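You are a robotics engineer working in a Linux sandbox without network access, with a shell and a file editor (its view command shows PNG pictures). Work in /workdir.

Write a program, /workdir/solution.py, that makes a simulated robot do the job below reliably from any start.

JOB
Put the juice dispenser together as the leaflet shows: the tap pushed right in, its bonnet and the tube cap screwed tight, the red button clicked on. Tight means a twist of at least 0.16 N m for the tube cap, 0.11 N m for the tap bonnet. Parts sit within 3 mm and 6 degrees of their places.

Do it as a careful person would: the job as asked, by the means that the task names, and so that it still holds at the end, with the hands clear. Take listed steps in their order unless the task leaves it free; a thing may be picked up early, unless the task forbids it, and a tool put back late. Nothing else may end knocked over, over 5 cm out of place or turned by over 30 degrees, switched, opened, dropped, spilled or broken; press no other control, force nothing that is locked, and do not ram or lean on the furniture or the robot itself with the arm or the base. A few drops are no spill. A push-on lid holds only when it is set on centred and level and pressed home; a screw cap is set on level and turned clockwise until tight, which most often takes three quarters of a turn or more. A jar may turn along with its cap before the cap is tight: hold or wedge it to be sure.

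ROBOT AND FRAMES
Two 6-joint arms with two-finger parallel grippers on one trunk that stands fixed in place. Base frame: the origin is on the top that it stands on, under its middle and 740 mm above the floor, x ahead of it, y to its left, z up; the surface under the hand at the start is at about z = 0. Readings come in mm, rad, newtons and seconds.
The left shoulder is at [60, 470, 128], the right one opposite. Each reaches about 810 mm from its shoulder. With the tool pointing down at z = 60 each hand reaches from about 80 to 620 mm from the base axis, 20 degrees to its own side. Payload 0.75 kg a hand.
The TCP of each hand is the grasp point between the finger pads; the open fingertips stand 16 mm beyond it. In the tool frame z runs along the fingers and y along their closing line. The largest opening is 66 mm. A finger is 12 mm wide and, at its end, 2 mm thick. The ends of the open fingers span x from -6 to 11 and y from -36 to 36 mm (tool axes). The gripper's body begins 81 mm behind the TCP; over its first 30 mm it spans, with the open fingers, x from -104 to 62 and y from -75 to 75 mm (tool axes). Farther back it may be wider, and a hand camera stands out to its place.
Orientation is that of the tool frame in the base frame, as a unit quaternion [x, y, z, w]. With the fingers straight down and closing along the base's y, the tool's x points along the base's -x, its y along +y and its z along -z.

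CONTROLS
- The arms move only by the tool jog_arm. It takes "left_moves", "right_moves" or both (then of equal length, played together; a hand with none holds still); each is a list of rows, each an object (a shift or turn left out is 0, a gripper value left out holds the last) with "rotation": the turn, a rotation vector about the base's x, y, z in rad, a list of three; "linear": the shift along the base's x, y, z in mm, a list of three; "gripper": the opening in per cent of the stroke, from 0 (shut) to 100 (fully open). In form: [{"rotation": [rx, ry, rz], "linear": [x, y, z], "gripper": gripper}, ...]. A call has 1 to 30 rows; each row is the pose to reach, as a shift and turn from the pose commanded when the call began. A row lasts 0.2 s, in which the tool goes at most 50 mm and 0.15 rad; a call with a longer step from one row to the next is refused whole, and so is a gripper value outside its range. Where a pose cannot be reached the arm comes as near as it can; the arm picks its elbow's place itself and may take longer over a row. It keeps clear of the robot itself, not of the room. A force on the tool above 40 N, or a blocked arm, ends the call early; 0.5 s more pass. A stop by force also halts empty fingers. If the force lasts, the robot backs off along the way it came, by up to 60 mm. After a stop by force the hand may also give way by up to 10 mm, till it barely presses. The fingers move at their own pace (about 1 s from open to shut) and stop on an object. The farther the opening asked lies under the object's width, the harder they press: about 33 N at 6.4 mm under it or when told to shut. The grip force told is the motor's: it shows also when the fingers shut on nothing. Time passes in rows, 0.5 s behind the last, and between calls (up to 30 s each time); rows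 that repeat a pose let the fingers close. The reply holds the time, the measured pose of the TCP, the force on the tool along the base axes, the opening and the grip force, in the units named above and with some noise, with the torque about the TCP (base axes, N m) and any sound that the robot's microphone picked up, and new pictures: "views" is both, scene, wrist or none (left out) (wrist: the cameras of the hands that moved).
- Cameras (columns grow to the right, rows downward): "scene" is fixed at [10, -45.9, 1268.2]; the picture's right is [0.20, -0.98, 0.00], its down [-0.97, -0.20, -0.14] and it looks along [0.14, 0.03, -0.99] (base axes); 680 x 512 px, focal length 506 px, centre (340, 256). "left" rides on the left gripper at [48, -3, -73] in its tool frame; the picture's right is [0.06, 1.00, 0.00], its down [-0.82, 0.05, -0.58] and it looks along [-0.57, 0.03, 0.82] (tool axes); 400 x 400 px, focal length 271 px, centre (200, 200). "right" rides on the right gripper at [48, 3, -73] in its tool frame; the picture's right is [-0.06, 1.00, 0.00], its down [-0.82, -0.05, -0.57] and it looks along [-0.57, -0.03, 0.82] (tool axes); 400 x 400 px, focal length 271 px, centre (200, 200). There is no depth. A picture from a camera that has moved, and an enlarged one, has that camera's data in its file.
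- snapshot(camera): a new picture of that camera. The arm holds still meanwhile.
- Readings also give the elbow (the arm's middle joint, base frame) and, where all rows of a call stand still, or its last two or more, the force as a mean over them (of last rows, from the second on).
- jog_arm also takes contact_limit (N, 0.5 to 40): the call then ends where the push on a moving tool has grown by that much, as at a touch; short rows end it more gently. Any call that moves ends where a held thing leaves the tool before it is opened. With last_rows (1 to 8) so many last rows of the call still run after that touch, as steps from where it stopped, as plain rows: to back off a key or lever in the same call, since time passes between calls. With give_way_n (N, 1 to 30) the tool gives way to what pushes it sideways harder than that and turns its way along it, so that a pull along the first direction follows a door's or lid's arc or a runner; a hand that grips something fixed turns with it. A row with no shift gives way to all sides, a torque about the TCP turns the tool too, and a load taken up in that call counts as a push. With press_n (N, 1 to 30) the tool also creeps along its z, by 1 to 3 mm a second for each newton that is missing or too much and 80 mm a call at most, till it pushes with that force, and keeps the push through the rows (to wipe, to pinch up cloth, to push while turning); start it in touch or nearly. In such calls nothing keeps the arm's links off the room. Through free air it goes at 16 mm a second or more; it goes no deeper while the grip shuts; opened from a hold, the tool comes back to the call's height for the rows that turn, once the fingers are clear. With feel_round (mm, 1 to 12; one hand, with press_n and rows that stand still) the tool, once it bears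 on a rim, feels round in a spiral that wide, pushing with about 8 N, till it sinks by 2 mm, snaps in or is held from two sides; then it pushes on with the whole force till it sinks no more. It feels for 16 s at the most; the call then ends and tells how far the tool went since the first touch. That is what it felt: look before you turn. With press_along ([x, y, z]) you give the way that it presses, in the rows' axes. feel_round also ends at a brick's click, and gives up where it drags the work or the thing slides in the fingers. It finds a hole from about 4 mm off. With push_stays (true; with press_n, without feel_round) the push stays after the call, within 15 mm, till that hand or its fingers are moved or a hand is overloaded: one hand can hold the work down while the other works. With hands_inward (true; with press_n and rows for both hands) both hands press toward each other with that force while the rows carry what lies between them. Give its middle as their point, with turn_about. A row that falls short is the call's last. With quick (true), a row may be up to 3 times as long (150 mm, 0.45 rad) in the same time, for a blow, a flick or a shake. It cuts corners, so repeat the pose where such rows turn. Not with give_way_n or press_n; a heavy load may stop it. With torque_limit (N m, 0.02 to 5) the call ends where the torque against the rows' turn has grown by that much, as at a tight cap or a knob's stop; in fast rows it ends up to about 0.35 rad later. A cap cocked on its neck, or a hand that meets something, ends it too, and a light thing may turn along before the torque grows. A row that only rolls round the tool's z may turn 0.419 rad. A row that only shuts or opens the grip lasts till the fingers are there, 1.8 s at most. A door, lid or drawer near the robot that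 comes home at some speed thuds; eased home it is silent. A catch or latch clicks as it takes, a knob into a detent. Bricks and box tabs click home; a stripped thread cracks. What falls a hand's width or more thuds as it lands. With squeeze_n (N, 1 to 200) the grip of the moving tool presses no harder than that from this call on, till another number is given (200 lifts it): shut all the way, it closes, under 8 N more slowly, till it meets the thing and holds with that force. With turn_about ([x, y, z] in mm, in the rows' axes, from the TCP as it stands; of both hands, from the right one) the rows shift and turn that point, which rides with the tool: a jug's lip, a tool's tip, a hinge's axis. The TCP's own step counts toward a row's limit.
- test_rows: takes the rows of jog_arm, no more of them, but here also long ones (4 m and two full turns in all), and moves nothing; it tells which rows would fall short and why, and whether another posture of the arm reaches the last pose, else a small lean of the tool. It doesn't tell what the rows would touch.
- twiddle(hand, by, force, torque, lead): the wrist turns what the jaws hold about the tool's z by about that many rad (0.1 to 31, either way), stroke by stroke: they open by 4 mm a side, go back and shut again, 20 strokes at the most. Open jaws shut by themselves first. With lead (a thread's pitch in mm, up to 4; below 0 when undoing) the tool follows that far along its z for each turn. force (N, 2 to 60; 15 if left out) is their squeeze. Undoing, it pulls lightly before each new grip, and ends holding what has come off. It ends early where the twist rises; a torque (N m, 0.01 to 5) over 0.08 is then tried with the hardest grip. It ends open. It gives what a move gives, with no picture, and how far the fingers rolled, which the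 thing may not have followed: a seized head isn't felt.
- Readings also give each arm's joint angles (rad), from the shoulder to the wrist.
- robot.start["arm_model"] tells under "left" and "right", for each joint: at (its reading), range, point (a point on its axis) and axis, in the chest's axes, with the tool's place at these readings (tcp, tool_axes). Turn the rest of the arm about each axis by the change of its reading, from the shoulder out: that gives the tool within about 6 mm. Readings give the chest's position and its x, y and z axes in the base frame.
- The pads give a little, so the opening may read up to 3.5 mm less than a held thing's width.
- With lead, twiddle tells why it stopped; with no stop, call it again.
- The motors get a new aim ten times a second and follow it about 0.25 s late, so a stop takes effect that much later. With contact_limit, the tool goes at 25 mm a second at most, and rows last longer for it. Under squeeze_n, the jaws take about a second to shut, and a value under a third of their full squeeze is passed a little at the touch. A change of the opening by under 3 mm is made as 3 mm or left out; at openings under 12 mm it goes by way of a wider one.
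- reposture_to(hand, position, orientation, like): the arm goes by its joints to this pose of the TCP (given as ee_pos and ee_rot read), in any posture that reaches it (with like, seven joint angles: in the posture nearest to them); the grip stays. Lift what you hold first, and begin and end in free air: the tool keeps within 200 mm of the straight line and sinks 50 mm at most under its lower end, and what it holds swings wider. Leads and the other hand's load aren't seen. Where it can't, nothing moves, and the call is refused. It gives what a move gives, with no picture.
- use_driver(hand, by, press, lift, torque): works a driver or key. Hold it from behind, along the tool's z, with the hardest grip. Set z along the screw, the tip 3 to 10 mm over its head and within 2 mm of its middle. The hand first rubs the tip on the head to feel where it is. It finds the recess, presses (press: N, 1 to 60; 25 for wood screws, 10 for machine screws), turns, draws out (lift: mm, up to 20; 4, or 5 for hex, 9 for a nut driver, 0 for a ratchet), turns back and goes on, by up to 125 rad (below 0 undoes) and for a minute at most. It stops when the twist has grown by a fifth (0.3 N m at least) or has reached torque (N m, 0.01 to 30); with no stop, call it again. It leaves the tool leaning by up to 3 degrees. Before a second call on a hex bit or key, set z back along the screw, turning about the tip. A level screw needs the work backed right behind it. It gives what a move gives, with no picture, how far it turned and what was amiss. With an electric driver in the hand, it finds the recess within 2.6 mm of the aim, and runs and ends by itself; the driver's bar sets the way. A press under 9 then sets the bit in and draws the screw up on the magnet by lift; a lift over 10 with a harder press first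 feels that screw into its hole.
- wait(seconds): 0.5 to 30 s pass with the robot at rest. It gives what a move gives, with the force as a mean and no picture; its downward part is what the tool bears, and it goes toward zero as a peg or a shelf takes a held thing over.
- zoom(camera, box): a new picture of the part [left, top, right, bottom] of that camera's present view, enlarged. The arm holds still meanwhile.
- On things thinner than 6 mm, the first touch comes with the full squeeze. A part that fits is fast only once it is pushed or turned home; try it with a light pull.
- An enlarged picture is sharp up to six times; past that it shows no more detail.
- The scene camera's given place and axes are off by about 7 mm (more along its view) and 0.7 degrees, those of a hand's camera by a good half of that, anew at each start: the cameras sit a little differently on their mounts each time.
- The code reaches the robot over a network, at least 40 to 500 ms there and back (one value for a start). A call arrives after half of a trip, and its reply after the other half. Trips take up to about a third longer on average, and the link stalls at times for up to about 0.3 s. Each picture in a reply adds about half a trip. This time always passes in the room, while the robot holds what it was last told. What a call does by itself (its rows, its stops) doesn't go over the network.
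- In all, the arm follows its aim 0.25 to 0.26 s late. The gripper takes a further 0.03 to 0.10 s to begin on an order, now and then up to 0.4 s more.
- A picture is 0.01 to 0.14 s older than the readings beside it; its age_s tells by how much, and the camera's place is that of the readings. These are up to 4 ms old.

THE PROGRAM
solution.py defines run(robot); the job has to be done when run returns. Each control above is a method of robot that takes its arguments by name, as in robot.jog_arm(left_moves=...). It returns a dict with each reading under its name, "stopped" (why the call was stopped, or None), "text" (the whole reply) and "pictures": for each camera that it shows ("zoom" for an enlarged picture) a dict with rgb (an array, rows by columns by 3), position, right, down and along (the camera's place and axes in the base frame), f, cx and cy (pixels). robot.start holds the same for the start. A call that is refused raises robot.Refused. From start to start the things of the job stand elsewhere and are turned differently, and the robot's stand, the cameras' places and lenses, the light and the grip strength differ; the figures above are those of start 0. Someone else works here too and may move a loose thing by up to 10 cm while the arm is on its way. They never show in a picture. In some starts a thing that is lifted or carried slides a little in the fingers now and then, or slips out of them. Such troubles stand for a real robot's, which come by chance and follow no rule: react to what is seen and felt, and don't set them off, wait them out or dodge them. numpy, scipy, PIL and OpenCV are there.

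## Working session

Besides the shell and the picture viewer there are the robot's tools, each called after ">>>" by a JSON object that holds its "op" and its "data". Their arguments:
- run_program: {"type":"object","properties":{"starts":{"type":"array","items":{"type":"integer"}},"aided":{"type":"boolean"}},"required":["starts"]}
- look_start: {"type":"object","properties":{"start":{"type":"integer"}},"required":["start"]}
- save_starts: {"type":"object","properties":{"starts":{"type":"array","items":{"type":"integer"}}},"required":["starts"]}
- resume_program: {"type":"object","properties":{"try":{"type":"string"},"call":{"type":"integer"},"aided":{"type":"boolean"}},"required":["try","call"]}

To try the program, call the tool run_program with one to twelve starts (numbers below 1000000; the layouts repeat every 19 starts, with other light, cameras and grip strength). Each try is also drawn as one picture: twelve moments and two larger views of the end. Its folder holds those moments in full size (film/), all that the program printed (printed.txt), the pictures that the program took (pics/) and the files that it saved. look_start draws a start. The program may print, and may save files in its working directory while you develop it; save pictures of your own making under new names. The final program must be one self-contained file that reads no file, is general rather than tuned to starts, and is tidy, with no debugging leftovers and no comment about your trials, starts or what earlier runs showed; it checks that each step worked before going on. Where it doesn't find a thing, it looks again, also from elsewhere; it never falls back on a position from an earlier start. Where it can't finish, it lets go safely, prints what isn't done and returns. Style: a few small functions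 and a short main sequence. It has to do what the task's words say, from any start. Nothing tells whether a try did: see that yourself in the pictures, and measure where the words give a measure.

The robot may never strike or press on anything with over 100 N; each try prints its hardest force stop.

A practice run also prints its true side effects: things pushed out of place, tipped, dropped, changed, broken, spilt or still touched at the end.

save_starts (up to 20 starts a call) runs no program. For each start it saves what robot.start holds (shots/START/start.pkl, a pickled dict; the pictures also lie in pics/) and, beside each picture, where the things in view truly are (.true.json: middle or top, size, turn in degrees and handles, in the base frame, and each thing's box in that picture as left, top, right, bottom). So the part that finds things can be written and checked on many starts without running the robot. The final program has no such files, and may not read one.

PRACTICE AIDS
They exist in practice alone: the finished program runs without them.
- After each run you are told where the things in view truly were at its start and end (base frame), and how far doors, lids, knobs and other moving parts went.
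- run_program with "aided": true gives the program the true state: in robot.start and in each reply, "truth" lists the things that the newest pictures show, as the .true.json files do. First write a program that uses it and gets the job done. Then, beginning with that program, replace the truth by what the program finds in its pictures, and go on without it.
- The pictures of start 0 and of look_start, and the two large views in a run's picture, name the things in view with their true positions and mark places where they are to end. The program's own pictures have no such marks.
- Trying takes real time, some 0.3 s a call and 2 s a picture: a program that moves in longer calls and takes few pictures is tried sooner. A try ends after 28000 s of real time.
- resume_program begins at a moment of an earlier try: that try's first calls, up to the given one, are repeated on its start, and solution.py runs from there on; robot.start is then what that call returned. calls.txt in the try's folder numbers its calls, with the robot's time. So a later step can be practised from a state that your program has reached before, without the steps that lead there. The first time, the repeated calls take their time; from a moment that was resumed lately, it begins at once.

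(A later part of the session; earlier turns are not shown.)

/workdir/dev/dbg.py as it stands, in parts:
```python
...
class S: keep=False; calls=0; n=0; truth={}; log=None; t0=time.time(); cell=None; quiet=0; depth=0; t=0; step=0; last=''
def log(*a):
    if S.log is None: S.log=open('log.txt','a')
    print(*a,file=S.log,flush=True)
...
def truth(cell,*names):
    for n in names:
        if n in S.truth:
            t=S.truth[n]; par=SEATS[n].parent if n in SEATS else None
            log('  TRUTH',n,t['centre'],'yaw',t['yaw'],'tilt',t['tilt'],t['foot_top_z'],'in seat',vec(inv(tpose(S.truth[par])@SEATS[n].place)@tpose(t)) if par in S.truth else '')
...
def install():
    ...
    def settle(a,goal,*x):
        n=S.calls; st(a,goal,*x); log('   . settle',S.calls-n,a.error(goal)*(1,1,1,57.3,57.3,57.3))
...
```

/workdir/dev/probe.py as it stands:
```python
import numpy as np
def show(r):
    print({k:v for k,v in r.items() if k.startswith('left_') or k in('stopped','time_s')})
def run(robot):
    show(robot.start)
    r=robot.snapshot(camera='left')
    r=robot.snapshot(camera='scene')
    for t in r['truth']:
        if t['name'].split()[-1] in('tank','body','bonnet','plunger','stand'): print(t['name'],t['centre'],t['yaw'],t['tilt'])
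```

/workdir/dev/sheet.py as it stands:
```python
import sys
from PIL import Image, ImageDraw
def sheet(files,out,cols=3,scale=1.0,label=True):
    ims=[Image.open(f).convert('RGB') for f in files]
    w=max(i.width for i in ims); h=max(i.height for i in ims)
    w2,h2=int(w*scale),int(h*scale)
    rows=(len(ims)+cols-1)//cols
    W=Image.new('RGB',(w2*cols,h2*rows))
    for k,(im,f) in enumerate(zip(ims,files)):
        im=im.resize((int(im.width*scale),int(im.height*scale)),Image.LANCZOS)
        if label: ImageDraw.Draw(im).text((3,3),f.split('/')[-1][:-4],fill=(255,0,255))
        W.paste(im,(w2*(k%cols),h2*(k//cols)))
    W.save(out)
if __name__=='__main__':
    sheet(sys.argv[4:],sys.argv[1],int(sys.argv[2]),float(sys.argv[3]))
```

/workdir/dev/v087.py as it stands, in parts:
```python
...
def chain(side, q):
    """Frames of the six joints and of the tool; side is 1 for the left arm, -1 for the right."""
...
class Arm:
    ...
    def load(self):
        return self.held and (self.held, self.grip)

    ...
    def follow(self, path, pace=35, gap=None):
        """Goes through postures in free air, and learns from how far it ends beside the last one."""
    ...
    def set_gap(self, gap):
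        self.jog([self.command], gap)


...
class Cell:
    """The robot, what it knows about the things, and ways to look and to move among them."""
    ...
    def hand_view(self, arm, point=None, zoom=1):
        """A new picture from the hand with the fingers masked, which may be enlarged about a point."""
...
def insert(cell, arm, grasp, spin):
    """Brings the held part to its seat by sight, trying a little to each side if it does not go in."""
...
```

>>> {"op": "resume_program", "data": {"try": "087_start202", "call": 729, "aided": true}}

```text
start 202: the program ran to its end; ended at 1274 s after 2 calls; force stops 0; side effects: none; picture: runs/088_start202/film.png
truly, at the start (base frame, mm): dispenser stand middle [345.0, 93.0, 74.0], turned 88.0 degrees; drip pan middle [250.0, 311.0, 8.0], turned 145.0 degrees; drip grid middle [282.0, 479.0, 11.0], turned -171.0 degrees; cooling block middle [142.0, 191.0, 11.0], turned -78.0 degrees; juice tank middle [438.0, 293.0, 60.0], turned 2.0 degrees; tap body middle [416.0, -157.0, 12.0], turned 154.0 degrees; valve plunger middle [171.0, -230.0, 35.0], turned -117.0 degrees; ice tube middle [426.0, -77.0, 60.0], turned -87.0 degrees; tank lid middle [374.0, -318.0, 24.0], turned 75.0 degrees; tap bonnet middle [110.0, 40.0, 8.0], turned -8.0 degrees; tap button middle [362.0, -451.0, 8.0], turned 167.0 degrees; tube cap middle [188.0, -55.0, 8.0], turned -123.0 degrees; tap holder middle [206.0, -208.0, 14.0], turned -117.0 degrees; leaflet middle [577.0, -213.0, 133.0], turned -91.0 degrees
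truly, at the end (base frame, mm): dispenser stand middle [232.0, 57.0, 74.0], turned 92.0 degrees; drip pan middle [310.0, 60.0, 14.0], turned -89.0 degrees; drip grid middle [310.0, 61.0, 21.0], turned -89.0 degrees; cooling block middle [187.0, 56.0, 123.0], turned -89.0 degrees; juice tank middle [198.0, 57.0, 195.0], turned 94.0 degrees; tap body middle [287.0, 63.0, 150.0], turned 94.0 degrees; valve plunger middle [309.0, 64.0, 173.0], turned 92.0 degrees; ice tube middle [426.0, -77.0, 60.0], turned -87.0 degrees; tank lid middle [374.0, -318.0, 24.0], turned 75.0 degrees; tap bonnet middle [309.0, 64.0, 175.0], turned -86.0 degrees; tap button middle [362.0, -451.0, 8.0], turned 167.0 degrees; tube cap middle [180.0, -78.0, 8.0], turned -144.0 degrees; tap holder middle [205.0, -209.0, 14.0], turned -116.0 degrees; leaflet middle [577.0, -213.0, 133.0], turned -91.0 degrees
{'stopped': None, 'time_s': 1273.9, 'left_ee_pos': [310.8, 60.7, 188.6], 'left_ee_rot': [0.959, -0.283, -0.009, 0.018], 'left_contact_force': [4.5, -7.5, 2.5], 'left_mean force': [4.48, -6.47, 2.46], 'left_moment': [0.16, 0.06, 0.0], 'left_finger_gap': 42.0, 'left_gripper_force': 0.1, 'left_joint angles': [1.005, 0.426, 0.0, 1.107, 0.038, 1.599, -2.709], 'left_elbow': [154.8, 320.1, 376.9]}
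dispenser stand [232.0, 57.0, 74.0] 92.0 0
juice tank [198.0, 57.0, 195.0] 94.0 0
tap body [287.0, 63.0, 150.0] 94.0 2
valve plunger [309.0, 64.0, 173.0] 92.0 2
tap bonnet [309.0, 64.0, 175.0] -86.0 2
```

```bash
cd /workdir; cat > solution.py <<'E'
import sys; sys.path.insert(0,'/workdir/dev')
from dbg import *
def fresh(robot):
    st=dict(robot.start); st['pictures']={n:robot.snapshot(camera=n)['pictures'][n] for n in('left','right')}
    w=robot.wait(seconds=0.5); st.update({k:v for k,v in w.items() if k.startswith(('left_','right_'))})
    robot.start.update(st); install(); return Cell(robot)
def look(cell,arm,tag):
    cell.hand_view(arm); log(tag,'q',np.degrees(arm.q)); truth(cell,'tank','tap','bonnet')
def run(robot):
    cell=fresh(robot); arm=cell.left; look(cell,arm,'start')
    q=arm.q.copy(); tool=chain(1,q+(0,0,0,0,0,2.55))[-1]
    for k in range(1,6):
        arm.follow([q+(0,0,0,0,0,.51*k)]); look(cell,arm,'roll')
    arm.settle(tool,(.8,.8,1)); look(cell,arm,'settled')
    arm.set_gap(0); look(cell,arm,'shut')
E
```

```text
(no output)
```

>>> {"op": "resume_program", "data": {"try": "087_start202", "call": 729, "aided": true}}

```text
start 202: the program ran to its end; ended at 1295 s after 26 calls; force stops 0; side effects: jd bonnet is still touched; picture: runs/089_start202/film.png
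truly, at the start (base frame, mm): dispenser stand middle [345.0, 93.0, 74.0], turned 88.0 degrees; drip pan middle [250.0, 311.0, 8.0], turned 145.0 degrees; drip grid middle [282.0, 479.0, 11.0], turned -171.0 degrees; cooling block middle [142.0, 191.0, 11.0], turned -78.0 degrees; juice tank middle [438.0, 293.0, 60.0], turned 2.0 degrees; tap body middle [416.0, -157.0, 12.0], turned 154.0 degrees; valve plunger middle [171.0, -230.0, 35.0], turned -117.0 degrees; ice tube middle [426.0, -77.0, 60.0], turned -87.0 degrees; tank lid middle [374.0, -318.0, 24.0], turned 75.0 degrees; tap bonnet middle [110.0, 40.0, 8.0], turned -8.0 degrees; tap button middle [362.0, -451.0, 8.0], turned 167.0 degrees; tube cap middle [188.0, -55.0, 8.0], turned -123.0 degrees; tap holder middle [206.0, -208.0, 14.0], turned -117.0 degrees; leaflet middle [577.0, -213.0, 133.0], turned -91.0 degrees
truly, at the end (base frame, mm): dispenser stand middle [232.0, 57.0, 74.0], turned 92.0 degrees; drip pan middle [310.0, 60.0, 14.0], turned -89.0 degrees; drip grid middle [310.0, 61.0, 21.0], turned -89.0 degrees; cooling block middle [187.0, 56.0, 123.0], turned -89.0 degrees; juice tank middle [201.0, 57.0, 195.0], turned 93.0 degrees; tap body middle [289.0, 62.0, 150.0], turned 93.0 degrees; valve plunger middle [312.0, 63.0, 173.0], turned 91.0 degrees; ice tube middle [426.0, -77.0, 60.0], turned -87.0 degrees; tank lid middle [374.0, -318.0, 24.0], turned 75.0 degrees; tap bonnet middle [312.0, 63.0, 175.0], turned -86.0 degrees; tap button middle [362.0, -451.0, 8.0], turned 167.0 degrees; tube cap middle [180.0, -78.0, 8.0], turned -144.0 degrees; tap holder middle [205.0, -209.0, 14.0], turned -116.0 degrees; leaflet middle [577.0, -213.0, 133.0], turned -91.0 degrees
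```

```bash
cd /workdir/runs/089*; cut -c1-200 log.txt; cd pics; python3 /workdir/dev/sheet.py /workdir/pics/a.png 4 0.8 $(ls *left.png | tail -8)
```

```text
   . #1 snapshot left
start q [  57.6   24.4   63.4    2.2   91.6 -155.2]
  TRUTH tank [198.0, 57.0, 195.0] yaw 94.0 tilt 0 [135.0, 255.0] in seat [0.8 1.  0.  0.  0.  2. ]
  TRUTH tap [287.0, 63.0, 150.0] yaw 94.0 tilt 2 [121.0, 179.0] in seat [-0.2 -1.  -1.2  0.   0.   0. ]
  TRUTH bonnet [309.0, 64.0, 175.0] yaw -86.0 tilt 2 [167.0, 184.0] in seat [ -0.5  -0.    1.7   0.    0.  180. ]
   . #2 t1277 jog_ l 7  [311.1  61.  187.9] F [ 2. -2. -1.] M [-0.1, -0.12, 0.03] gap 42.0 lead 13 
   . follow err [-0.3 -0.3  0.7] bias [-0.2 -0.1  0.4]
   . #3 snapshot left
roll q [  57.4   24.3   63.7    2.5   91.4 -126.3]
  TRUTH tank [198.0, 57.0, 195.0] yaw 94.0 tilt 0 [135.0, 255.0] in seat [0.8 1.  0.  0.  0.  2. ]
  TRUTH tap [287.0, 63.0, 150.0] yaw 94.0 tilt 2 [121.0, 179.0] in seat [-0.2 -1.  -1.2  0.   0.   0. ]
  TRUTH bonnet [309.0, 64.0, 175.0] yaw -86.0 tilt 2 [167.0, 184.0] in seat [ -0.5  -0.    1.7   0.    0.  180. ]
   . #4 t1280 jog_ l 7  [311.2  62.  187.9] F [-1.  2. -0.] M [0.0, 0.06, 0.0] gap 42.0 lead 13 
   . follow err [-0.4 -1.3  0.7] bias [-0.3 -0.8  0.7]
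   . #5 snapshot left
roll q [ 57.4  24.4  63.6   2.4  91.7 -96.9]
  TRUTH tank [198.0, 57.0, 195.0] yaw 94.0 tilt 0 [135.0, 255.0] in seat [0.8 1.  0.  0.  0.  2. ]
  TRUTH tap [287.0, 63.0, 150.0] yaw 94.0 tilt 2 [121.0, 179.0] in seat [-0.2 -1.  -1.2  0.   0.   0. ]
  TRUTH bonnet [309.0, 64.0, 175.0] yaw -86.0 tilt 2 [167.0, 184.0] in seat [ -0.5  -0.    1.7   0.    0.  180. ]
   . #6 t1282 jog_ l 7  [312.6  60.7 188.2] F [ 0. -1. -2.] M [0.02, 0.07, 0.01] gap 42.0 lead 9 
   . follow err [-1.8 -0.   0.4] bias [-1.3 -0.8  1. ]
   . #7 snapshot left
roll q [ 57.4  24.4  63.5   2.3  91.3 -67.8]
  TRUTH tank [198.0, 56.0, 195.0] yaw 93.0 tilt 0 [135.0, 255.0] in seat [-0.  1.  0.  0.  0.  1.]
  TRUTH tap [287.0, 61.0, 150.0] yaw 93.0 tilt 2 [121.0, 179.0] in seat [ 0.3 -0.9 -1.2  0.   0.   0. ]
  TRUTH bonnet [310.0, 62.0, 175.0] yaw -87.0 tilt 2 [167.0, 184.0] in seat [  -0.2   -1.     1.7   -0.    -0.  -180. ]
   . #8 t1284 jog_ l 7  [310.2  60.8 188.4] F [ 1. -1. -2.] M [-0.03, 0.01, 0.0] gap 42.0 lead 16 
   . follow err [ 0.6 -0.1  0.2] bias [-1.  -0.9  1. ]
   . #9 snapshot left
roll q [ 57.5  24.3  63.5   2.5  91.6 -38.6]
  TRUTH tank [198.0, 56.0, 195.0] yaw 93.0 tilt 0 [135.0, 255.0] in seat [-0.  1.  0.  0.  0.  1.]
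  TRUTH tap [287.0, 61.0, 150.0] yaw 93.0 tilt 2 [121.0, 179.0] in seat [ 0.3 -0.9 -1.2  0.   0.   0. ]
  TRUTH bonnet [310.0, 62.0, 175.0] yaw -87.0 tilt 2 [167.0, 184.0] in seat [  -0.2   -1.     1.7   -0.    -0.  -180. ]
   . #10 t1286 jog_ l 7  [312.2  59.5 187.7] F [ 1. -2.  1.] M [-0.03, -0.03, -0.01] gap 42.0 lead 16 
   . follow err [-1.4  1.2  0.9] bias [-1.5 -0.2  1.5]
   . #11 snapshot left
roll q [57.6 24.4 63.5  2.  91.  -9.1]
  TRUTH tank [198.0, 56.0, 195.0] yaw 93.0 tilt 0 [135.0, 255.0] in seat [-0.  1.  0.  0.  0.  1.]
  TRUTH tap [287.0, 61.0, 150.0] yaw 93.0 tilt 2 [121.0, 179.0] in seat [ 0.3 -0.9 -1.2  0.   0.   0. ]
  TRUTH bonnet [310.0, 62.0, 175.0] yaw -87.0 tilt 2 [167.0, 184.0] in seat [  -0.2   -1.     1.7   -0.    -0.  -180. ]
   . #12 t1287 jog_ l 1  [312.1  59.7 187.7] F [ 1. -1.  0.] M [-0.16, -0.1, 0.0] gap 42.0 lead 10 
   . #13 t1288 jog_ l 1  [311.7  60.8 186.1] F [ 4. -7.  2.] M [-0.01, 0.05, -0.02] gap 42.0 lead 12 
   . #14 t1288 jog_ l 1  [311.1  61.5 186.2] F [ 1. -3. -1.] M [-0.17, -0.07, -0.02] gap 42.0 lead 13 
   . #15 t1289 jog_ l 1  [309.2  61.7 186.1] F [-2.  1. -4.] M [-0.15, -0.08, 0.0] gap 42.0 lead 15 
   . #16 t1290 jog_ l 1  [309.6  61.2 191.2] F [-3.  4. -3.] M [-0.19, -0.05, -0.01] gap 42.0 lead 12 
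   . #17 t1291 jog_ l 1  [309.7  61.1 191.5] F [-3.  6. -3.] M [0.0, 0.05, -0.02] gap 42.0 lead 13 
   . #18 t1292 jog_ l 1  [310.2  60.2 191.6] F [-1.  0.  0.] M [0.12, 0.15, -0.01] gap 42.0 lead 11 
   . #19 t1292 jog_ l 1  [311.7  59.5 191.6] F [ 2. -3.  2.] M [0.12, 0.13, 0.02] gap 42.0 lead 9 
   . #20 t1293 jog_ l 1  [311.5  60.  186.9] F [ 4. -6.  2.] M [0.17, 0.16, 0.02] gap 42.0 lead 11 
   . settle 9 [-0.7  0.7  1.7  0.2  0.3 -0.4]
   . #21 snapshot left
settled q [57.6 24.3 63.9  2.1 90.9 -8.8]
  TRUTH tank [198.0, 56.0, 195.0] yaw 93.0 tilt 0 [135.0, 255.0] in seat [-0.  1.  0.  0.  0.  1.]
  TRUTH tap [287.0, 61.0, 150.0] yaw 93.0 tilt 2 [121.0, 179.0] in seat [ 0.3 -0.9 -1.2  0.   0.   0. ]
  TRUTH bonnet [310.0, 62.0, 175.0] yaw -87.0 tilt 2 [167.0, 184.0] in seat [  -0.2   -1.     1.7   -0.    -0.  -180. ]
   . #22 t1295 jog_ l 1 g0 [311.4  60.  186.9] F [ 0. -0. -0.] M [-0.08, 0.01, 0.01] gap 31.2 lead 9 
   . #23 snapshot left
shut q [57.6 24.3 63.9  2.1 90.9 -8.8]
  TRUTH tank [201.0, 57.0, 195.0] yaw 93.0 tilt 0 [135.0, 255.0] in seat [ 0.9 -2.   0.   0.   0.   1. ]
  TRUTH tap [289.0, 62.0, 150.0] yaw 93.0 tilt 2 [122.0, 179.0] in seat [ 0.4  0.1 -1.2  0.   0.   0. ]
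  TRUTH bonnet [312.0, 63.0, 175.0] yaw -86.0 tilt 1 [167.0, 184.0] in seat [  -0.2   -1.     1.7   -0.    -0.  -179. ]
```

```bash
cd /workdir; cp dev/probe.py solution.py
```

```text
(no output)
```

>>> {"op": "resume_program", "data": {"try": "087_start202", "call": 742, "aided": true}}

```text
start 202: the program ran to its end; ended at 1291 s after 2 calls; force stops 0; side effects: jd tank is still touched; picture: runs/090_start202/film.png
truly, at the start (base frame, mm): dispenser stand middle [345.0, 93.0, 74.0], turned 88.0 degrees; drip pan middle [250.0, 311.0, 8.0], turned 145.0 degrees; drip grid middle [282.0, 479.0, 11.0], turned -171.0 degrees; cooling block middle [142.0, 191.0, 11.0], turned -78.0 degrees; juice tank middle [438.0, 293.0, 60.0], turned 2.0 degrees; tap body middle [416.0, -157.0, 12.0], turned 154.0 degrees; valve plunger middle [171.0, -230.0, 35.0], turned -117.0 degrees; ice tube middle [426.0, -77.0, 60.0], turned -87.0 degrees; tank lid middle [374.0, -318.0, 24.0], turned 75.0 degrees; tap bonnet middle [110.0, 40.0, 8.0], turned -8.0 degrees; tap button middle [362.0, -451.0, 8.0], turned 167.0 degrees; tube cap middle [188.0, -55.0, 8.0], turned -123.0 degrees; tap holder middle [206.0, -208.0, 14.0], turned -117.0 degrees; leaflet middle [577.0, -213.0, 133.0], turned -91.0 degrees
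truly, at the end (base frame, mm): dispenser stand middle [232.0, 57.0, 74.0], turned 92.0 degrees; drip pan middle [310.0, 60.0, 14.0], turned -89.0 degrees; drip grid middle [310.0, 61.0, 21.0], turned -89.0 degrees; cooling block middle [187.0, 56.0, 123.0], turned -89.0 degrees; juice tank middle [190.0, 53.0, 202.0], turned 76.0 degrees; tap body middle [282.0, 31.0, 170.0], turned 76.0 degrees; ice tube middle [426.0, -77.0, 60.0], turned -87.0 degrees; tank lid middle [374.0, -318.0, 24.0], turned 75.0 degrees; tap bonnet middle [300.0, 25.0, 197.0], turned -130.0 degrees; tap button middle [362.0, -451.0, 8.0], turned 167.0 degrees; tube cap middle [180.0, -78.0, 8.0], turned -144.0 degrees; tap holder middle [205.0, -209.0, 14.0], turned -116.0 degrees; leaflet middle [577.0, -213.0, 133.0], turned -91.0 degrees
{'stopped': None, 'time_s': 1290.3, 'left_ee_pos': [308.5, 62.5, 186.3], 'left_ee_rot': [0.52, 0.854, -0.013, -0.012], 'left_contact_force': [7.5, -3.3, 2.7], 'left_mean force': [7.28, -2.22, 2.38], 'left_moment': [0.02, 0.81, 0.15], 'left_finger_gap': 0.0, 'left_gripper_force': 20.4, 'left_joint angles': [1.009, 0.429, 0.0, 1.107, 0.033, 1.614, -0.086], 'left_elbow': [154.8, 318.1, 375.9]}
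dispenser stand [232.0, 57.0, 74.0] 92.0 0
juice tank [190.0, 53.0, 202.0] 76.0 8
tap body [282.0, 31.0, 170.0] 76.0 6
tap bonnet [300.0, 25.0, 197.0] -130.0 6
```

```bash
awk '$1>=726 && $1<=752' /workdir/runs/087_start202/calls.txt | tr '\n' ';'
```

```text
726 1270.5 s jog_arm;727 1271.9 s jog_arm;728 1272.9 s jog_arm;729 1273.9 s jog_arm;730 1280.1 s jog_arm;731 1280.9 s jog_arm;732 1281.7 s jog_arm;733 1282.5 s jog_arm;734 1283.4 s jog_arm;735 1284.2 s jog_arm;736 1285.0 s jog_arm;737 1285.8 s jog_arm;738 1286.6 s jog_arm;739 1287.4 s jog_arm;740 1288.2 s jog_arm;741 1289.0 s jog_arm;742 1290.3 s jog_arm;743 1291.5 s jog_arm;744 1292.5 s jog_arm;745 1293.3 s jog_arm;746 1294.8 s jog_arm;747 1299.0 s jog_arm;748 1299.8 s jog_arm;749 1300.6 s jog_arm;750 1304.2 s jog_arm;751 1304.3 s snapshot;752 1311.1 s jog_arm;
```

>>> {"op": "resume_program", "data": {"try": "087_start202", "call": 730, "aided": true}}

```text
start 202: the program ran to its end; ended at 1280 s after 2 calls; force stops 0; side effects: jd tank is still touched; jd bonnet is still touched; picture: runs/091_start202/film.png
truly, at the start (base frame, mm): dispenser stand middle [345.0, 93.0, 74.0], turned 88.0 degrees; drip pan middle [250.0, 311.0, 8.0], turned 145.0 degrees; drip grid middle [282.0, 479.0, 11.0], turned -171.0 degrees; cooling block middle [142.0, 191.0, 11.0], turned -78.0 degrees; juice tank middle [438.0, 293.0, 60.0], turned 2.0 degrees; tap body middle [416.0, -157.0, 12.0], turned 154.0 degrees; valve plunger middle [171.0, -230.0, 35.0], turned -117.0 degrees; ice tube middle [426.0, -77.0, 60.0], turned -87.0 degrees; tank lid middle [374.0, -318.0, 24.0], turned 75.0 degrees; tap bonnet middle [110.0, 40.0, 8.0], turned -8.0 degrees; tap button middle [362.0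, -451.0, 8.0], turned 167.0 degrees; tube cap middle [188.0, -55.0, 8.0], turned -123.0 degrees; tap holder middle [206.0, -208.0, 14.0], turned -117.0 degrees; leaflet middle [577.0, -213.0, 133.0], turned -91.0 degrees
truly, at the end (base frame, mm): dispenser stand middle [232.0, 57.0, 74.0], turned 92.0 degrees; drip pan middle [310.0, 60.0, 14.0], turned -89.0 degrees; drip grid middle [310.0, 61.0, 21.0], turned -89.0 degrees; cooling block middle [187.0, 56.0, 123.0], turned -89.0 degrees; juice tank middle [196.0, 49.0, 200.0], turned 81.0 degrees; tap body middle [286.0, 38.0, 159.0], turned 81.0 degrees; valve plunger middle [307.0, 32.0, 183.0], turned 80.0 degrees; ice tube middle [426.0, -77.0, 60.0], turned -87.0 degrees; tank lid middle [374.0, -318.0, 24.0], turned 75.0 degrees; tap bonnet middle [307.0, 33.0, 185.0], turned -99.0 degrees; tap button middle [362.0, -451.0, 8.0], turned 167.0 degrees; tube cap middle [180.0, -78.0, 8.0], turned -144.0 degrees; tap holder middle [205.0, -209.0, 14.0], turned -116.0 degrees; leaflet middle [577.0, -213.0, 133.0], turned -91.0 degrees
{'stopped': None, 'time_s': 1280.1, 'left_ee_pos': [319.6, 68.9, 182.3], 'left_ee_rot': [0.52, 0.854, -0.007, -0.008], 'left_contact_force': [5.3, -1.0, 3.8], 'left_moment': [0.08, 0.45, -0.11], 'left_finger_gap': 42.0, 'left_gripper_force': 0.0, 'left_joint angles': [0.988, 0.433, 0.0, 1.117, 0.021, 1.604, -0.106], 'left_elbow': [159.0, 320.1, 374.9]}
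dispenser stand [232.0, 57.0, 74.0] 92.0 0
juice tank [196.0, 49.0, 200.0] 81.0 5
tap body [286.0, 38.0, 159.0] 81.0 4
valve plunger [307.0, 32.0, 183.0] 80.0 4
tap bonnet [307.0, 33.0, 185.0] -99.0 4
```

>>> {"op": "resume_program", "data": {"try": "087_start202", "call": 741, "aided": true}}

```text
start 202: the program ran to its end; ended at 1289 s after 2 calls; force stops 0; side effects: jd tank is still touched; jd bonnet is still touched; picture: runs/092_start202/film.png
truly, at the start (base frame, mm): dispenser stand middle [345.0, 93.0, 74.0], turned 88.0 degrees; drip pan middle [250.0, 311.0, 8.0], turned 145.0 degrees; drip grid middle [282.0, 479.0, 11.0], turned -171.0 degrees; cooling block middle [142.0, 191.0, 11.0], turned -78.0 degrees; juice tank middle [438.0, 293.0, 60.0], turned 2.0 degrees; tap body middle [416.0, -157.0, 12.0], turned 154.0 degrees; valve plunger middle [171.0, -230.0, 35.0], turned -117.0 degrees; ice tube middle [426.0, -77.0, 60.0], turned -87.0 degrees; tank lid middle [374.0, -318.0, 24.0], turned 75.0 degrees; tap bonnet middle [110.0, 40.0, 8.0], turned -8.0 degrees; tap button middle [362.0, -451.0, 8.0], turned 167.0 degrees; tube cap middle [188.0, -55.0, 8.0], turned -123.0 degrees; tap holder middle [206.0, -208.0, 14.0], turned -117.0 degrees; leaflet middle [577.0, -213.0, 133.0], turned -91.0 degrees
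truly, at the end (base frame, mm): dispenser stand middle [232.0, 57.0, 74.0], turned 92.0 degrees; drip pan middle [310.0, 60.0, 14.0], turned -89.0 degrees; drip grid middle [310.0, 61.0, 21.0], turned -89.0 degrees; cooling block middle [187.0, 56.0, 123.0], turned -89.0 degrees; juice tank middle [190.0, 53.0, 202.0], turned 76.0 degrees; tap body middle [282.0, 31.0, 170.0], turned 76.0 degrees; valve plunger middle [301.0, 25.0, 195.0], turned 75.0 degrees; ice tube middle [426.0, -77.0, 60.0], turned -87.0 degrees; tank lid middle [374.0, -318.0, 24.0], turned 75.0 degrees; tap bonnet middle [300.0, 25.0, 197.0], turned -105.0 degrees; tap button middle [362.0, -451.0, 8.0], turned 167.0 degrees; tube cap middle [180.0, -78.0, 8.0], turned -144.0 degrees; tap holder middle [205.0, -209.0, 14.0], turned -116.0 degrees; leaflet middle [577.0, -213.0, 133.0], turned -91.0 degrees
{'stopped': None, 'time_s': 1289.0, 'left_ee_pos': [308.8, 62.7, 186.1], 'left_ee_rot': [0.522, 0.853, -0.013, -0.012], 'left_contact_force': [4.9, 0.3, -0.3], 'left_moment': [-0.08, 0.52, 0.15], 'left_finger_gap': 42.0, 'left_gripper_force': 0.0, 'left_joint angles': [1.009, 0.431, 0.0, 1.107, 0.033, 1.614, -0.089], 'left_elbow': [156.0, 318.1, 375.9]}
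dispenser stand [232.0, 57.0, 74.0] 92.0 0
juice tank [190.0, 53.0, 202.0] 76.0 8
tap body [282.0, 31.0, 170.0] 76.0 6
valve plunger [301.0, 25.0, 195.0] 75.0 6
tap bonnet [300.0, 25.0, 197.0] -105.0 6
```

```bash
cd /workdir/runs; for d in 07[7-9]* 08[0-6]*; do [ -f $d/log.txt ] && awk -v d=$d '/=== STEP/{s=$3} s==8&&/> tighten/{n=0;p=1;next} p&&/< tighten/{o=o" "n;p=0} p&&/^   \. #/{n++} END{if(o)print d,o}' $d/log.txt; done
```

```text
077_start80  8 8 8 9 8 8 8 8 8 8 8 26
078_start78  7 7 7 7 7 7 7 7 7 7 7 7 8 14
078_start82  9 9 9 9 9 9 9 9 9 9 17
080_start102  7 7 8 8 8 7 7 7 7 8 7 7 8
080_start103  9 11 9 9 9 9 9 9 9 9 8
080_start105  15 15 16 16 15 17
080_start108  7 7 7 7 7 7 7 7 7 7 7 8 7 4
085_start109  8 9 8 8 8 8 8 8 9 8 8 4
085_start110  8 8 8 8 8 8 8 8 9 8 9 4
085_start111  8 8 8 8 8 8 8 8 8 8 8 9
085_start112  16 16 17 16 16 13
086_start113  8 8 8 8 8 8 8 8 8 8 8 8
086_start114  8 7 7 7 7 7 7 7 7 7 7 7 4
086_start115  8 8 8 8 8 8 8 8 8 9 8
086_start117  7 7 7 8 8 7 7 7 7 7 7 7 9
```

>>> {"op": "resume_program", "data": {"try": "087_start201", "call": 355, "aided": true}}

```text
start 201: the program ran to its end; ended at 743 s after 2 calls; force stops 0; side effects: none; picture: runs/093_start201/film.png
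truly, at the start (base frame, mm): dispenser stand middle [350.0, 10.0, 74.0], turned -95.0 degrees; drip pan middle [162.0, 106.0, 8.0], turned 78.0 degrees; drip grid middle [251.0, 210.0, 11.0], turned -19.0 degrees; cooling block middle [137.0, 323.0, 11.0], turned -126.0 degrees; juice tank middle [390.0, 260.0, 60.0], turned -11.0 degrees; tap body middle [190.0, -385.0, 12.0], turned -37.0 degrees; valve plunger middle [259.0, -297.0, 35.0], turned -93.0 degrees; ice tube middle [450.0, -119.0, 60.0], turned -110.0 degrees; tank lid middle [380.0, -451.0, 24.0], turned 178.0 degrees; tap bonnet middle [183.0, -110.0, 8.0], turned 132.0 degrees; tap button middle [136.0, -247.0, 8.0], turned -72.0 degrees; tube cap middle [296.0, -127.0, 8.0], turned -88.0 degrees; tap holder middle [282.0, -263.0, 14.0], turned -93.0 degrees; leaflet middle [601.0, -291.0, 133.0], turned -88.0 degrees
truly, at the end (base frame, mm): dispenser stand middle [206.0, 61.0, 74.0], turned -90.0 degrees; drip pan middle [129.0, 60.0, 14.0], turned -90.0 degrees; drip grid middle [129.0, 61.0, 21.0], turned 90.0 degrees; cooling block middle [250.0, 61.0, 123.0], turned 90.0 degrees; juice tank middle [552.0, 248.0, 58.0], turned 164.0 degrees; tap body middle [190.0, -385.0, 12.0], turned -37.0 degrees; valve plunger middle [259.0, -297.0, 35.0], turned -93.0 degrees; ice tube middle [450.0, -119.0, 60.0], turned -110.0 degrees; tank lid middle [380.0, -451.0, 24.0], turned 178.0 degrees; tap bonnet middle [183.0, -110.0, 8.0], turned 132.0 degrees; tap button middle [136.0, -247.0, 8.0], turned -72.0 degrees; tube cap middle [296.0, -127.0, 8.0], turned -88.0 degrees
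{'stopped': None, 'time_s': 741.6, 'left_ee_pos': [239.0, 181.4, 370.9], 'left_ee_rot': [0.32, 0.926, -0.159, -0.121], 'left_contact_force': [0.4, 0.1, 2.2], 'left_moment': [-0.06, -0.08, 0.09], 'left_finger_gap': 66.0, 'left_gripper_force': 0.0, 'left_joint angles': [0.787, 0.056, 0.0, 1.066, 0.45, 2.059, 0.328], 'left_elbow': [114.2, 415.9, 423.9]}
dispenser stand [206.0, 61.0, 74.0] -90.0 0
juice tank [552.0, 248.0, 58.0] 164.0 90
tap body [190.0, -385.0, 12.0] -37.0 90
valve plunger [259.0, -297.0, 35.0] -93.0 0
tap bonnet [183.0, -110.0, 8.0] 132.0 0
```

>>> {"op": "resume_program", "data": {"try": "087_start201", "call": 356, "aided": true}}

```text
start 201: the program ran to its end; ended at 751 s after 2 calls; force stops 0; side effects: none; picture: runs/094_start201/film.png
truly, at the start (base frame, mm): dispenser stand middle [350.0, 10.0, 74.0], turned -95.0 degrees; drip pan middle [162.0, 106.0, 8.0], turned 78.0 degrees; drip grid middle [251.0, 210.0, 11.0], turned -19.0 degrees; cooling block middle [137.0, 323.0, 11.0], turned -126.0 degrees; juice tank middle [390.0, 260.0, 60.0], turned -11.0 degrees; tap body middle [190.0, -385.0, 12.0], turned -37.0 degrees; valve plunger middle [259.0, -297.0, 35.0], turned -93.0 degrees; ice tube middle [450.0, -119.0, 60.0], turned -110.0 degrees; tank lid middle [380.0, -451.0, 24.0], turned 178.0 degrees; tap bonnet middle [183.0, -110.0, 8.0], turned 132.0 degrees; tap button middle [136.0, -247.0, 8.0], turned -72.0 degrees; tube cap middle [296.0, -127.0, 8.0], turned -88.0 degrees; tap holder middle [282.0, -263.0, 14.0], turned -93.0 degrees; leaflet middle [601.0, -291.0, 133.0], turned -88.0 degrees
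truly, at the end (base frame, mm): dispenser stand middle [206.0, 61.0, 74.0], turned -90.0 degrees; drip pan middle [129.0, 60.0, 14.0], turned -90.0 degrees; drip grid middle [129.0, 61.0, 21.0], turned 90.0 degrees; cooling block middle [250.0, 61.0, 123.0], turned 90.0 degrees; juice tank middle [552.0, 248.0, 58.0], turned 164.0 degrees; tap body middle [190.0, -385.0, 12.0], turned -37.0 degrees; valve plunger middle [259.0, -297.0, 35.0], turned -93.0 degrees; ice tube middle [450.0, -119.0, 60.0], turned -110.0 degrees; tank lid middle [380.0, -451.0, 24.0], turned 178.0 degrees; tap bonnet middle [183.0, -110.0, 8.0], turned 132.0 degrees; tap button middle [136.0, -247.0, 8.0], turned -72.0 degrees
{'stopped': None, 'time_s': 749.7, 'left_ee_pos': [151.2, 229.0, 292.9], 'left_ee_rot': [0.945, 0.125, 0.224, 0.203], 'left_contact_force': [0.3, -3.0, 3.7], 'left_moment': [0.2, 0.08, 0.14], 'left_finger_gap': 66.0, 'left_gripper_force': 0.0, 'left_joint angles': [1.592, -0.602, 0.0, 2.014, -0.511, 1.384, -1.281], 'left_elbow': [62.2, 590.9, 409.2]}
dispenser stand [206.0, 61.0, 74.0] -90.0 0
juice tank [552.0, 248.0, 58.0] 164.0 90
tap body [190.0, -385.0, 12.0] -37.0 90
valve plunger [259.0, -297.0, 35.0] -93.0 0
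tap bonnet [183.0, -110.0, 8.0] 132.0 0
```

>>> {"op": "resume_program", "data": {"try": "087_start201", "call": 357, "aided": true}}

```text
start 201: the program ran to its end; ended at 755 s after 2 calls; force stops 0; side effects: none; picture: runs/095_start201/film.png
truly, at the start (base frame, mm): dispenser stand middle [350.0, 10.0, 74.0], turned -95.0 degrees; drip pan middle [162.0, 106.0, 8.0], turned 78.0 degrees; drip grid middle [251.0, 210.0, 11.0], turned -19.0 degrees; cooling block middle [137.0, 323.0, 11.0], turned -126.0 degrees; juice tank middle [390.0, 260.0, 60.0], turned -11.0 degrees; tap body middle [190.0, -385.0, 12.0], turned -37.0 degrees; valve plunger middle [259.0, -297.0, 35.0], turned -93.0 degrees; ice tube middle [450.0, -119.0, 60.0], turned -110.0 degrees; tank lid middle [380.0, -451.0, 24.0], turned 178.0 degrees; tap bonnet middle [183.0, -110.0, 8.0], turned 132.0 degrees; tap button middle [136.0, -247.0, 8.0], turned -72.0 degrees; tube cap middle [296.0, -127.0, 8.0], turned -88.0 degrees; tap holder middle [282.0, -263.0, 14.0], turned -93.0 degrees; leaflet middle [601.0, -291.0, 133.0], turned -88.0 degrees
truly, at the end (base frame, mm): dispenser stand middle [206.0, 61.0, 74.0], turned -90.0 degrees; drip pan middle [129.0, 60.0, 14.0], turned -90.0 degrees; drip grid middle [129.0, 61.0, 21.0], turned 90.0 degrees; cooling block middle [250.0, 61.0, 123.0], turned 90.0 degrees; juice tank middle [552.0, 248.0, 58.0], turned 164.0 degrees; tap body middle [190.0, -385.0, 12.0], turned -37.0 degrees; valve plunger middle [259.0, -297.0, 35.0], turned -93.0 degrees; ice tube middle [450.0, -119.0, 60.0], turned -110.0 degrees; tank lid middle [380.0, -451.0, 24.0], turned 178.0 degrees; tap bonnet middle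 [183.0, -110.0, 8.0], turned 132.0 degrees; tap button middle [136.0, -247.0, 8.0], turned -72.0 degrees
{'stopped': None, 'time_s': 753.9, 'left_ee_pos': [107.6, 231.9, 262.0], 'left_ee_rot': [0.671, -0.522, 0.481, 0.213], 'left_contact_force': [-0.9, -1.5, 3.2], 'left_moment': [0.16, 0.05, 0.22], 'left_finger_gap': 66.0, 'left_gripper_force': 0.0, 'left_joint angles': [2.0, -0.958, 0.0, 2.522, -1.009, 1.004, -2.149], 'left_elbow': [148.2, 661.9, 349.2]}
dispenser stand [206.0, 61.0, 74.0] -90.0 0
juice tank [552.0, 248.0, 58.0] 164.0 90
tap body [190.0, -385.0, 12.0] -37.0 90
valve plunger [259.0, -297.0, 35.0] -93.0 0
tap bonnet [183.0, -110.0, 8.0] 132.0 0
```

```bash
cd /workdir/runs/087_start201; paste <(grep -E "snapshot|zoom" calls.txt) <(ls pics/*.png | xargs -n1 basename | grep -v ^000) | awk '{split($5,a,"_"); if(a[1]>=376&&a[1]<=424)print}'; awk '$1>=278 && $1<=312' calls.txt | tr '\n' ';'; python3 - <<'E'
import json
for n in '383','388':
    d=json.load(open('pics/%s_left.json'%n)); print({k:d[k] for k in d if k in('position','along','right')})
E
grep -n -B12 -A3 "left the tool" ../085_start111/log.txt | cut -c1-190
```

```text
333 697.2 s zoom	376_zoom.png
338 714.0 s snapshot	381_left.png
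340 716.5 s snapshot	383_left.png
345 723.1 s snapshot	388_left.png
355 741.6 s snapshot	399_left.png
358 754.1 s snapshot	402_left.png
363 769.5 s snapshot	408_left.png
366 779.3 s snapshot	411_left.png
368 782.5 s snapshot	413_left.png
370 786.2 s snapshot	415_left.png
374 802.9 s snapshot	419_left.png
376 807.0 s snapshot	421_left.png
378 813.3 s snapshot	424_left.png
278 566.9 s jog_arm;279 568.6 s jog_arm;280 573.9 s jog_arm;281 574.1 s zoom;282 582.2 s jog_arm;283 585.4 s jog_arm;284 585.6 s zoom;285 593.7 s jog_arm;286 600.4 s jog_arm;287 605.4 s jog_arm;288 605.6 s zoom;289 607.5 s jog_arm;290 614.7 s jog_arm;291 617.9 s jog_arm;292 624.3 s jog_arm;293 624.6 s snapshot;294 626.6 s jog_arm;295 626.9 s snapshot;296 628.9 s jog_arm;297 629.9 s jog_arm;298 630.8 s jog_arm;299 632.5 s jog_arm;300 634.3 s jog_arm;301 634.5 s snapshot;302 642.3 s jog_arm;303 645.3 s jog_arm;304 646.5 s jog_arm;305 648.6 s jog_arm;306 648.9 s snapshot;307 652.1 s jog_arm;308 653.5 s jog_arm;309 653.7 s snapshot;310 655.8 s jog_arm;311 657.0 s jog_arm;312 657.9 s jog_arm;{'position': [322.9, 216.6, 211.4], 'right': [0.1114, 0.9933, -0.0331], 'along': [0.6588, -0.0988, -0.7459]}
{'position': [321.7, 217.2, 220.3], 'right': [0.1212, 0.9923, -0.0273], 'along': [0.6469, -0.0998, -0.7559]}
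786-   . #396 t843 jog_ l 3  [417.7 313.8 117.1] F [ 1. -0.  3.] M [0.12, 0.19, -0.03] gap 25.6 lead 23 
787-   . follow err [-0.3  0.1  0.9] bias [-0.9  2.  -0.1]
788-   . #397 t844 jog_ l 1  [417.4 314.  113.7] F [ 0. -0.  2.] M [0.11, 0.18, -0.01] gap 25.6 lead 6 
789-   . settle 1 [ 0.1 -0.1 -0.7 -0.2  0.1 -0. ]
790-   . #398 t845 jog_ l 1 g0 [417.4 313.9 112.6] F [-0.  1.  2.] M [0.03, -0.11, -0.06] gap 3.2 lead 4 
791-   . #399 t847 jog_ l 5  [415.4 314.5 149.1] F [ 1. -0. -6.] M [-0.22, -0.09, 0.04] gap 3.2 lead 33 
792-   . follow err [ 2.  -0.6  3.4] bias [0.1 1.7 1.6]
793-   . #400 snapshot left
794-  fit 92 held ok l tank score 0.30 n 311 sur 1.7 moved [ 1.  -0.9 -0.9 -0.7 -0.6  0.5] vs truth [ 6.9 -2.  -0.6 -0.9  0.2 -0.5]
795-         [0.21, 0.3, 0.3, 0.25, 0.23, 0.25]
796-> insert left #400 t847 real 834
797-   . #401 t851 jog_ l 18  [353.2 210.  252. ] F [-0. -0.  1.] M [0.05, 0.01, -0.01] gap 0.0 lead 149 
798:  !! #401 STOP: stopped in row 7 (left hand): the held thing left the tool; the commanded pose is now the measured one | stopped in row 7 (left hand): the held thing left the tool; the c
799:XXXX insert raised: stopped in row 7 (left hand): the held thing left the tool; the commanded pose is now the measured one ['insert', 'travel', 'follow', 'jog']
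800-> recover #401 t851 real 838
801-   . #402 t852 jog_ l 1  [353.2 210.  252. ] F [0. 0. 1.] M [0.05, 0.02, -0.01] gap 0.0 lead 10 
802-   . #403 t853 jog_ l 1 g12 [353.2 210.  252. ] F [-2.  1. -0.] M [0.08, -0.03, 0.0] gap 12.0 lead 10 
```

>>> {"op": "resume_program", "data": {"try": "087_start201", "call": 346, "aided": true}}

```text
start 201: the program ran to its end; ended at 728 s after 2 calls; force stops 0; side effects: none; picture: runs/096_start201/film.png
truly, at the start (base frame, mm): dispenser stand middle [350.0, 10.0, 74.0], turned -95.0 degrees; drip pan middle [162.0, 106.0, 8.0], turned 78.0 degrees; drip grid middle [251.0, 210.0, 11.0], turned -19.0 degrees; cooling block middle [137.0, 323.0, 11.0], turned -126.0 degrees; juice tank middle [390.0, 260.0, 60.0], turned -11.0 degrees; tap body middle [190.0, -385.0, 12.0], turned -37.0 degrees; valve plunger middle [259.0, -297.0, 35.0], turned -93.0 degrees; ice tube middle [450.0, -119.0, 60.0], turned -110.0 degrees; tank lid middle [380.0, -451.0, 24.0], turned 178.0 degrees; tap bonnet middle [183.0, -110.0, 8.0], turned 132.0 degrees; tap button middle [136.0, -247.0, 8.0], turned -72.0 degrees; tube cap middle [296.0, -127.0, 8.0], turned -88.0 degrees; tap holder middle [282.0, -263.0, 14.0], turned -93.0 degrees; leaflet middle [601.0, -291.0, 133.0], turned -88.0 degrees
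truly, at the end (base frame, mm): dispenser stand middle [206.0, 61.0, 74.0], turned -90.0 degrees; drip pan middle [129.0, 60.0, 14.0], turned -90.0 degrees; drip grid middle [129.0, 61.0, 21.0], turned 90.0 degrees; cooling block middle [250.0, 61.0, 123.0], turned 90.0 degrees; juice tank middle [473.0, 273.0, 70.0], turned -16.0 degrees; tap body middle [190.0, -385.0, 12.0], turned -37.0 degrees; valve plunger middle [259.0, -297.0, 35.0], turned -93.0 degrees; ice tube middle [450.0, -119.0, 60.0], turned -110.0 degrees; tank lid middle [380.0, -451.0, 24.0], turned 178.0 degrees; tap bonnet middle [183.0, -110.0, 8.0], turned 132.0 degrees; tap button middle [136.0, -247.0, 8.0], turned -72.0 degrees; tube cap middle [296.0, -127.0, 8.0], turned -88.0 degrees
{'stopped': 'stopped in row 9 (left hand): the held thing left the tool; the commanded pose is now the measured one', 'time_s': 727.5, 'left_ee_pos': [287.6, 148.7, 300.3], 'left_ee_rot': [0.383, 0.911, -0.044, 0.146], 'left_contact_force': [0.0, 1.1, -0.6], 'left_moment': [0.08, -0.02, 0.08], 'left_finger_gap': 0.0, 'left_gripper_force': 21.1, 'left_joint angles': [1.002, -0.056, 0.0, 1.426, -0.093, 1.482, 0.201], 'left_elbow': [83.2, 433.9, 431.2]}
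dispenser stand [206.0, 61.0, 74.0] -90.0 0
juice tank [449.0, 280.0, 73.0] -16.0 90
tap body [190.0, -385.0, 12.0] -37.0 90
valve plunger [259.0, -297.0, 35.0] -93.0 0
tap bonnet [183.0, -110.0, 8.0] 132.0 0
```

```bash
cd /workdir/runs; awk '$1>=343 && $1<=356' 087_start201/calls.txt | tr '\n' ';'; echo; grep -l "left the tool" */log.txt | while read f; do echo "## $f"; grep -B6 "left the tool" $f | grep -E "^   \. #.*jog|> (insert|pick|put_down)|STOP" | cut -c1-130 | head -5; done
```

```text
343 721.1 s jog_arm;344 722.9 s jog_arm;345 723.1 s snapshot;346 727.5 s jog_arm;347 728.5 s jog_arm;348 729.6 s jog_arm;349 730.5 s jog_arm;350 732.1 s jog_arm;351 735.7 s jog_arm;352 736.6 s jog_arm;353 737.6 s jog_arm;354 741.3 s jog_arm;355 741.6 s snapshot;356 749.7 s jog_arm;
## 075_start76/log.txt
   . #583 t1076 jog_ r 1  [ 303.6 -334.6   19.9] F [-0.  1.  1.] M [0.12, -0.14, -0.01] gap 64.6 
  !! #583 STOP: None | stops so far: 1
   . #584 t1078 jog_ r 1 g0 [ 303.8 -335.6   19.9] F [ 1. -1.  2.] M [0.06, -0.23, 0.01] gap 55.0 
  !! #584 STOP: None | stops so far: 1
   . #585 t1080 jog_ r 5  [ 304.3 -334.3   60.1] F [ 1.  1. -0.] M [-0.03, 0.12, -0.04] gap 0.0 
## 077_start88/log.txt
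   . #273 t430 jog_ l 1  [286.9 193.1  24.2] F [ 1. -2.  2.] M [0.15, 0.12, 0.0] gap 65.9 lead 7 
   . #274 t431 jog_ l 1  [286.  192.8  22.5] F [ 1. -1.  3.] M [0.15, 0.11, 0.0] gap 65.9 lead 5 
   . #275 t432 jog_ l 1 g0 [286.2 192.4  22.1] F [ 4. -4.  9.] M [0.37, -0.05, -0.17] gap 54.7 lead 4 
   . #276 t434 jog_ l 5  [285.7 193.1  61.7] F [ 1. -1. -0.] M [-0.04, 0.04, -0.01] gap 0.0 lead 36 
  !! #276 STOP: stopped in row 5 (left hand): the held thing left the tool; the commanded pose is now the measured one | stopped i
## 080_start103/log.txt
   . #66 t191 jog_ l 1  [229.3 111.5  21.6] F [-2.  4.  2.] M [-0.01, -0.04, -0.1] gap 66.0 lead 7 
   . #67 t192 jog_ l 1  [229.4 110.6  20.2] F [-2.  6.  1.] M [-0.1, -0.08, -0.05] gap 66.0 lead 8 
   . #68 t193 jog_ l 1  [229.5 110.2  21.4] F [-2.  7.  0.] M [-0.15, -0.1, -0.03] gap 66.0 lead 8 
   . #69 t195 jog_ l 1 g0 [229.5 110.1  21.4] F [-2.  3.  4.] M [-0.05, -0.16, 0.01] gap 55.0 lead 9 
   . #70 t197 jog_ l 5  [230.7 110.4  60.6] F [ 0. -1.  0.] M [0.03, -0.01, -0.06] gap 0.0 lead 31 
## 085_start111/log.txt
> insert left #400 t847 real 834
   . #401 t851 jog_ l 18  [353.2 210.  252. ] F [-0. -0.  1.] M [0.05, 0.01, -0.01] gap 0.0 lead 149 
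  !! #401 STOP: stopped in row 7 (left hand): the held thing left the tool; the commanded pose is now the measured one | stopped i
## 086_start115/log.txt
> insert right #1236 t2514 real 2785
   . #1237 t2518 jog_ r 28  [ 421.9 -311.1  107.9] F [-2. -1. -0.] M [0.13, 0.04, -0.01] gap 0.0 lead 42 
  !! #1237 STOP: stopped in row 3 (right hand): the held thing left the tool; the commanded pose is now the measured one | stopped
```

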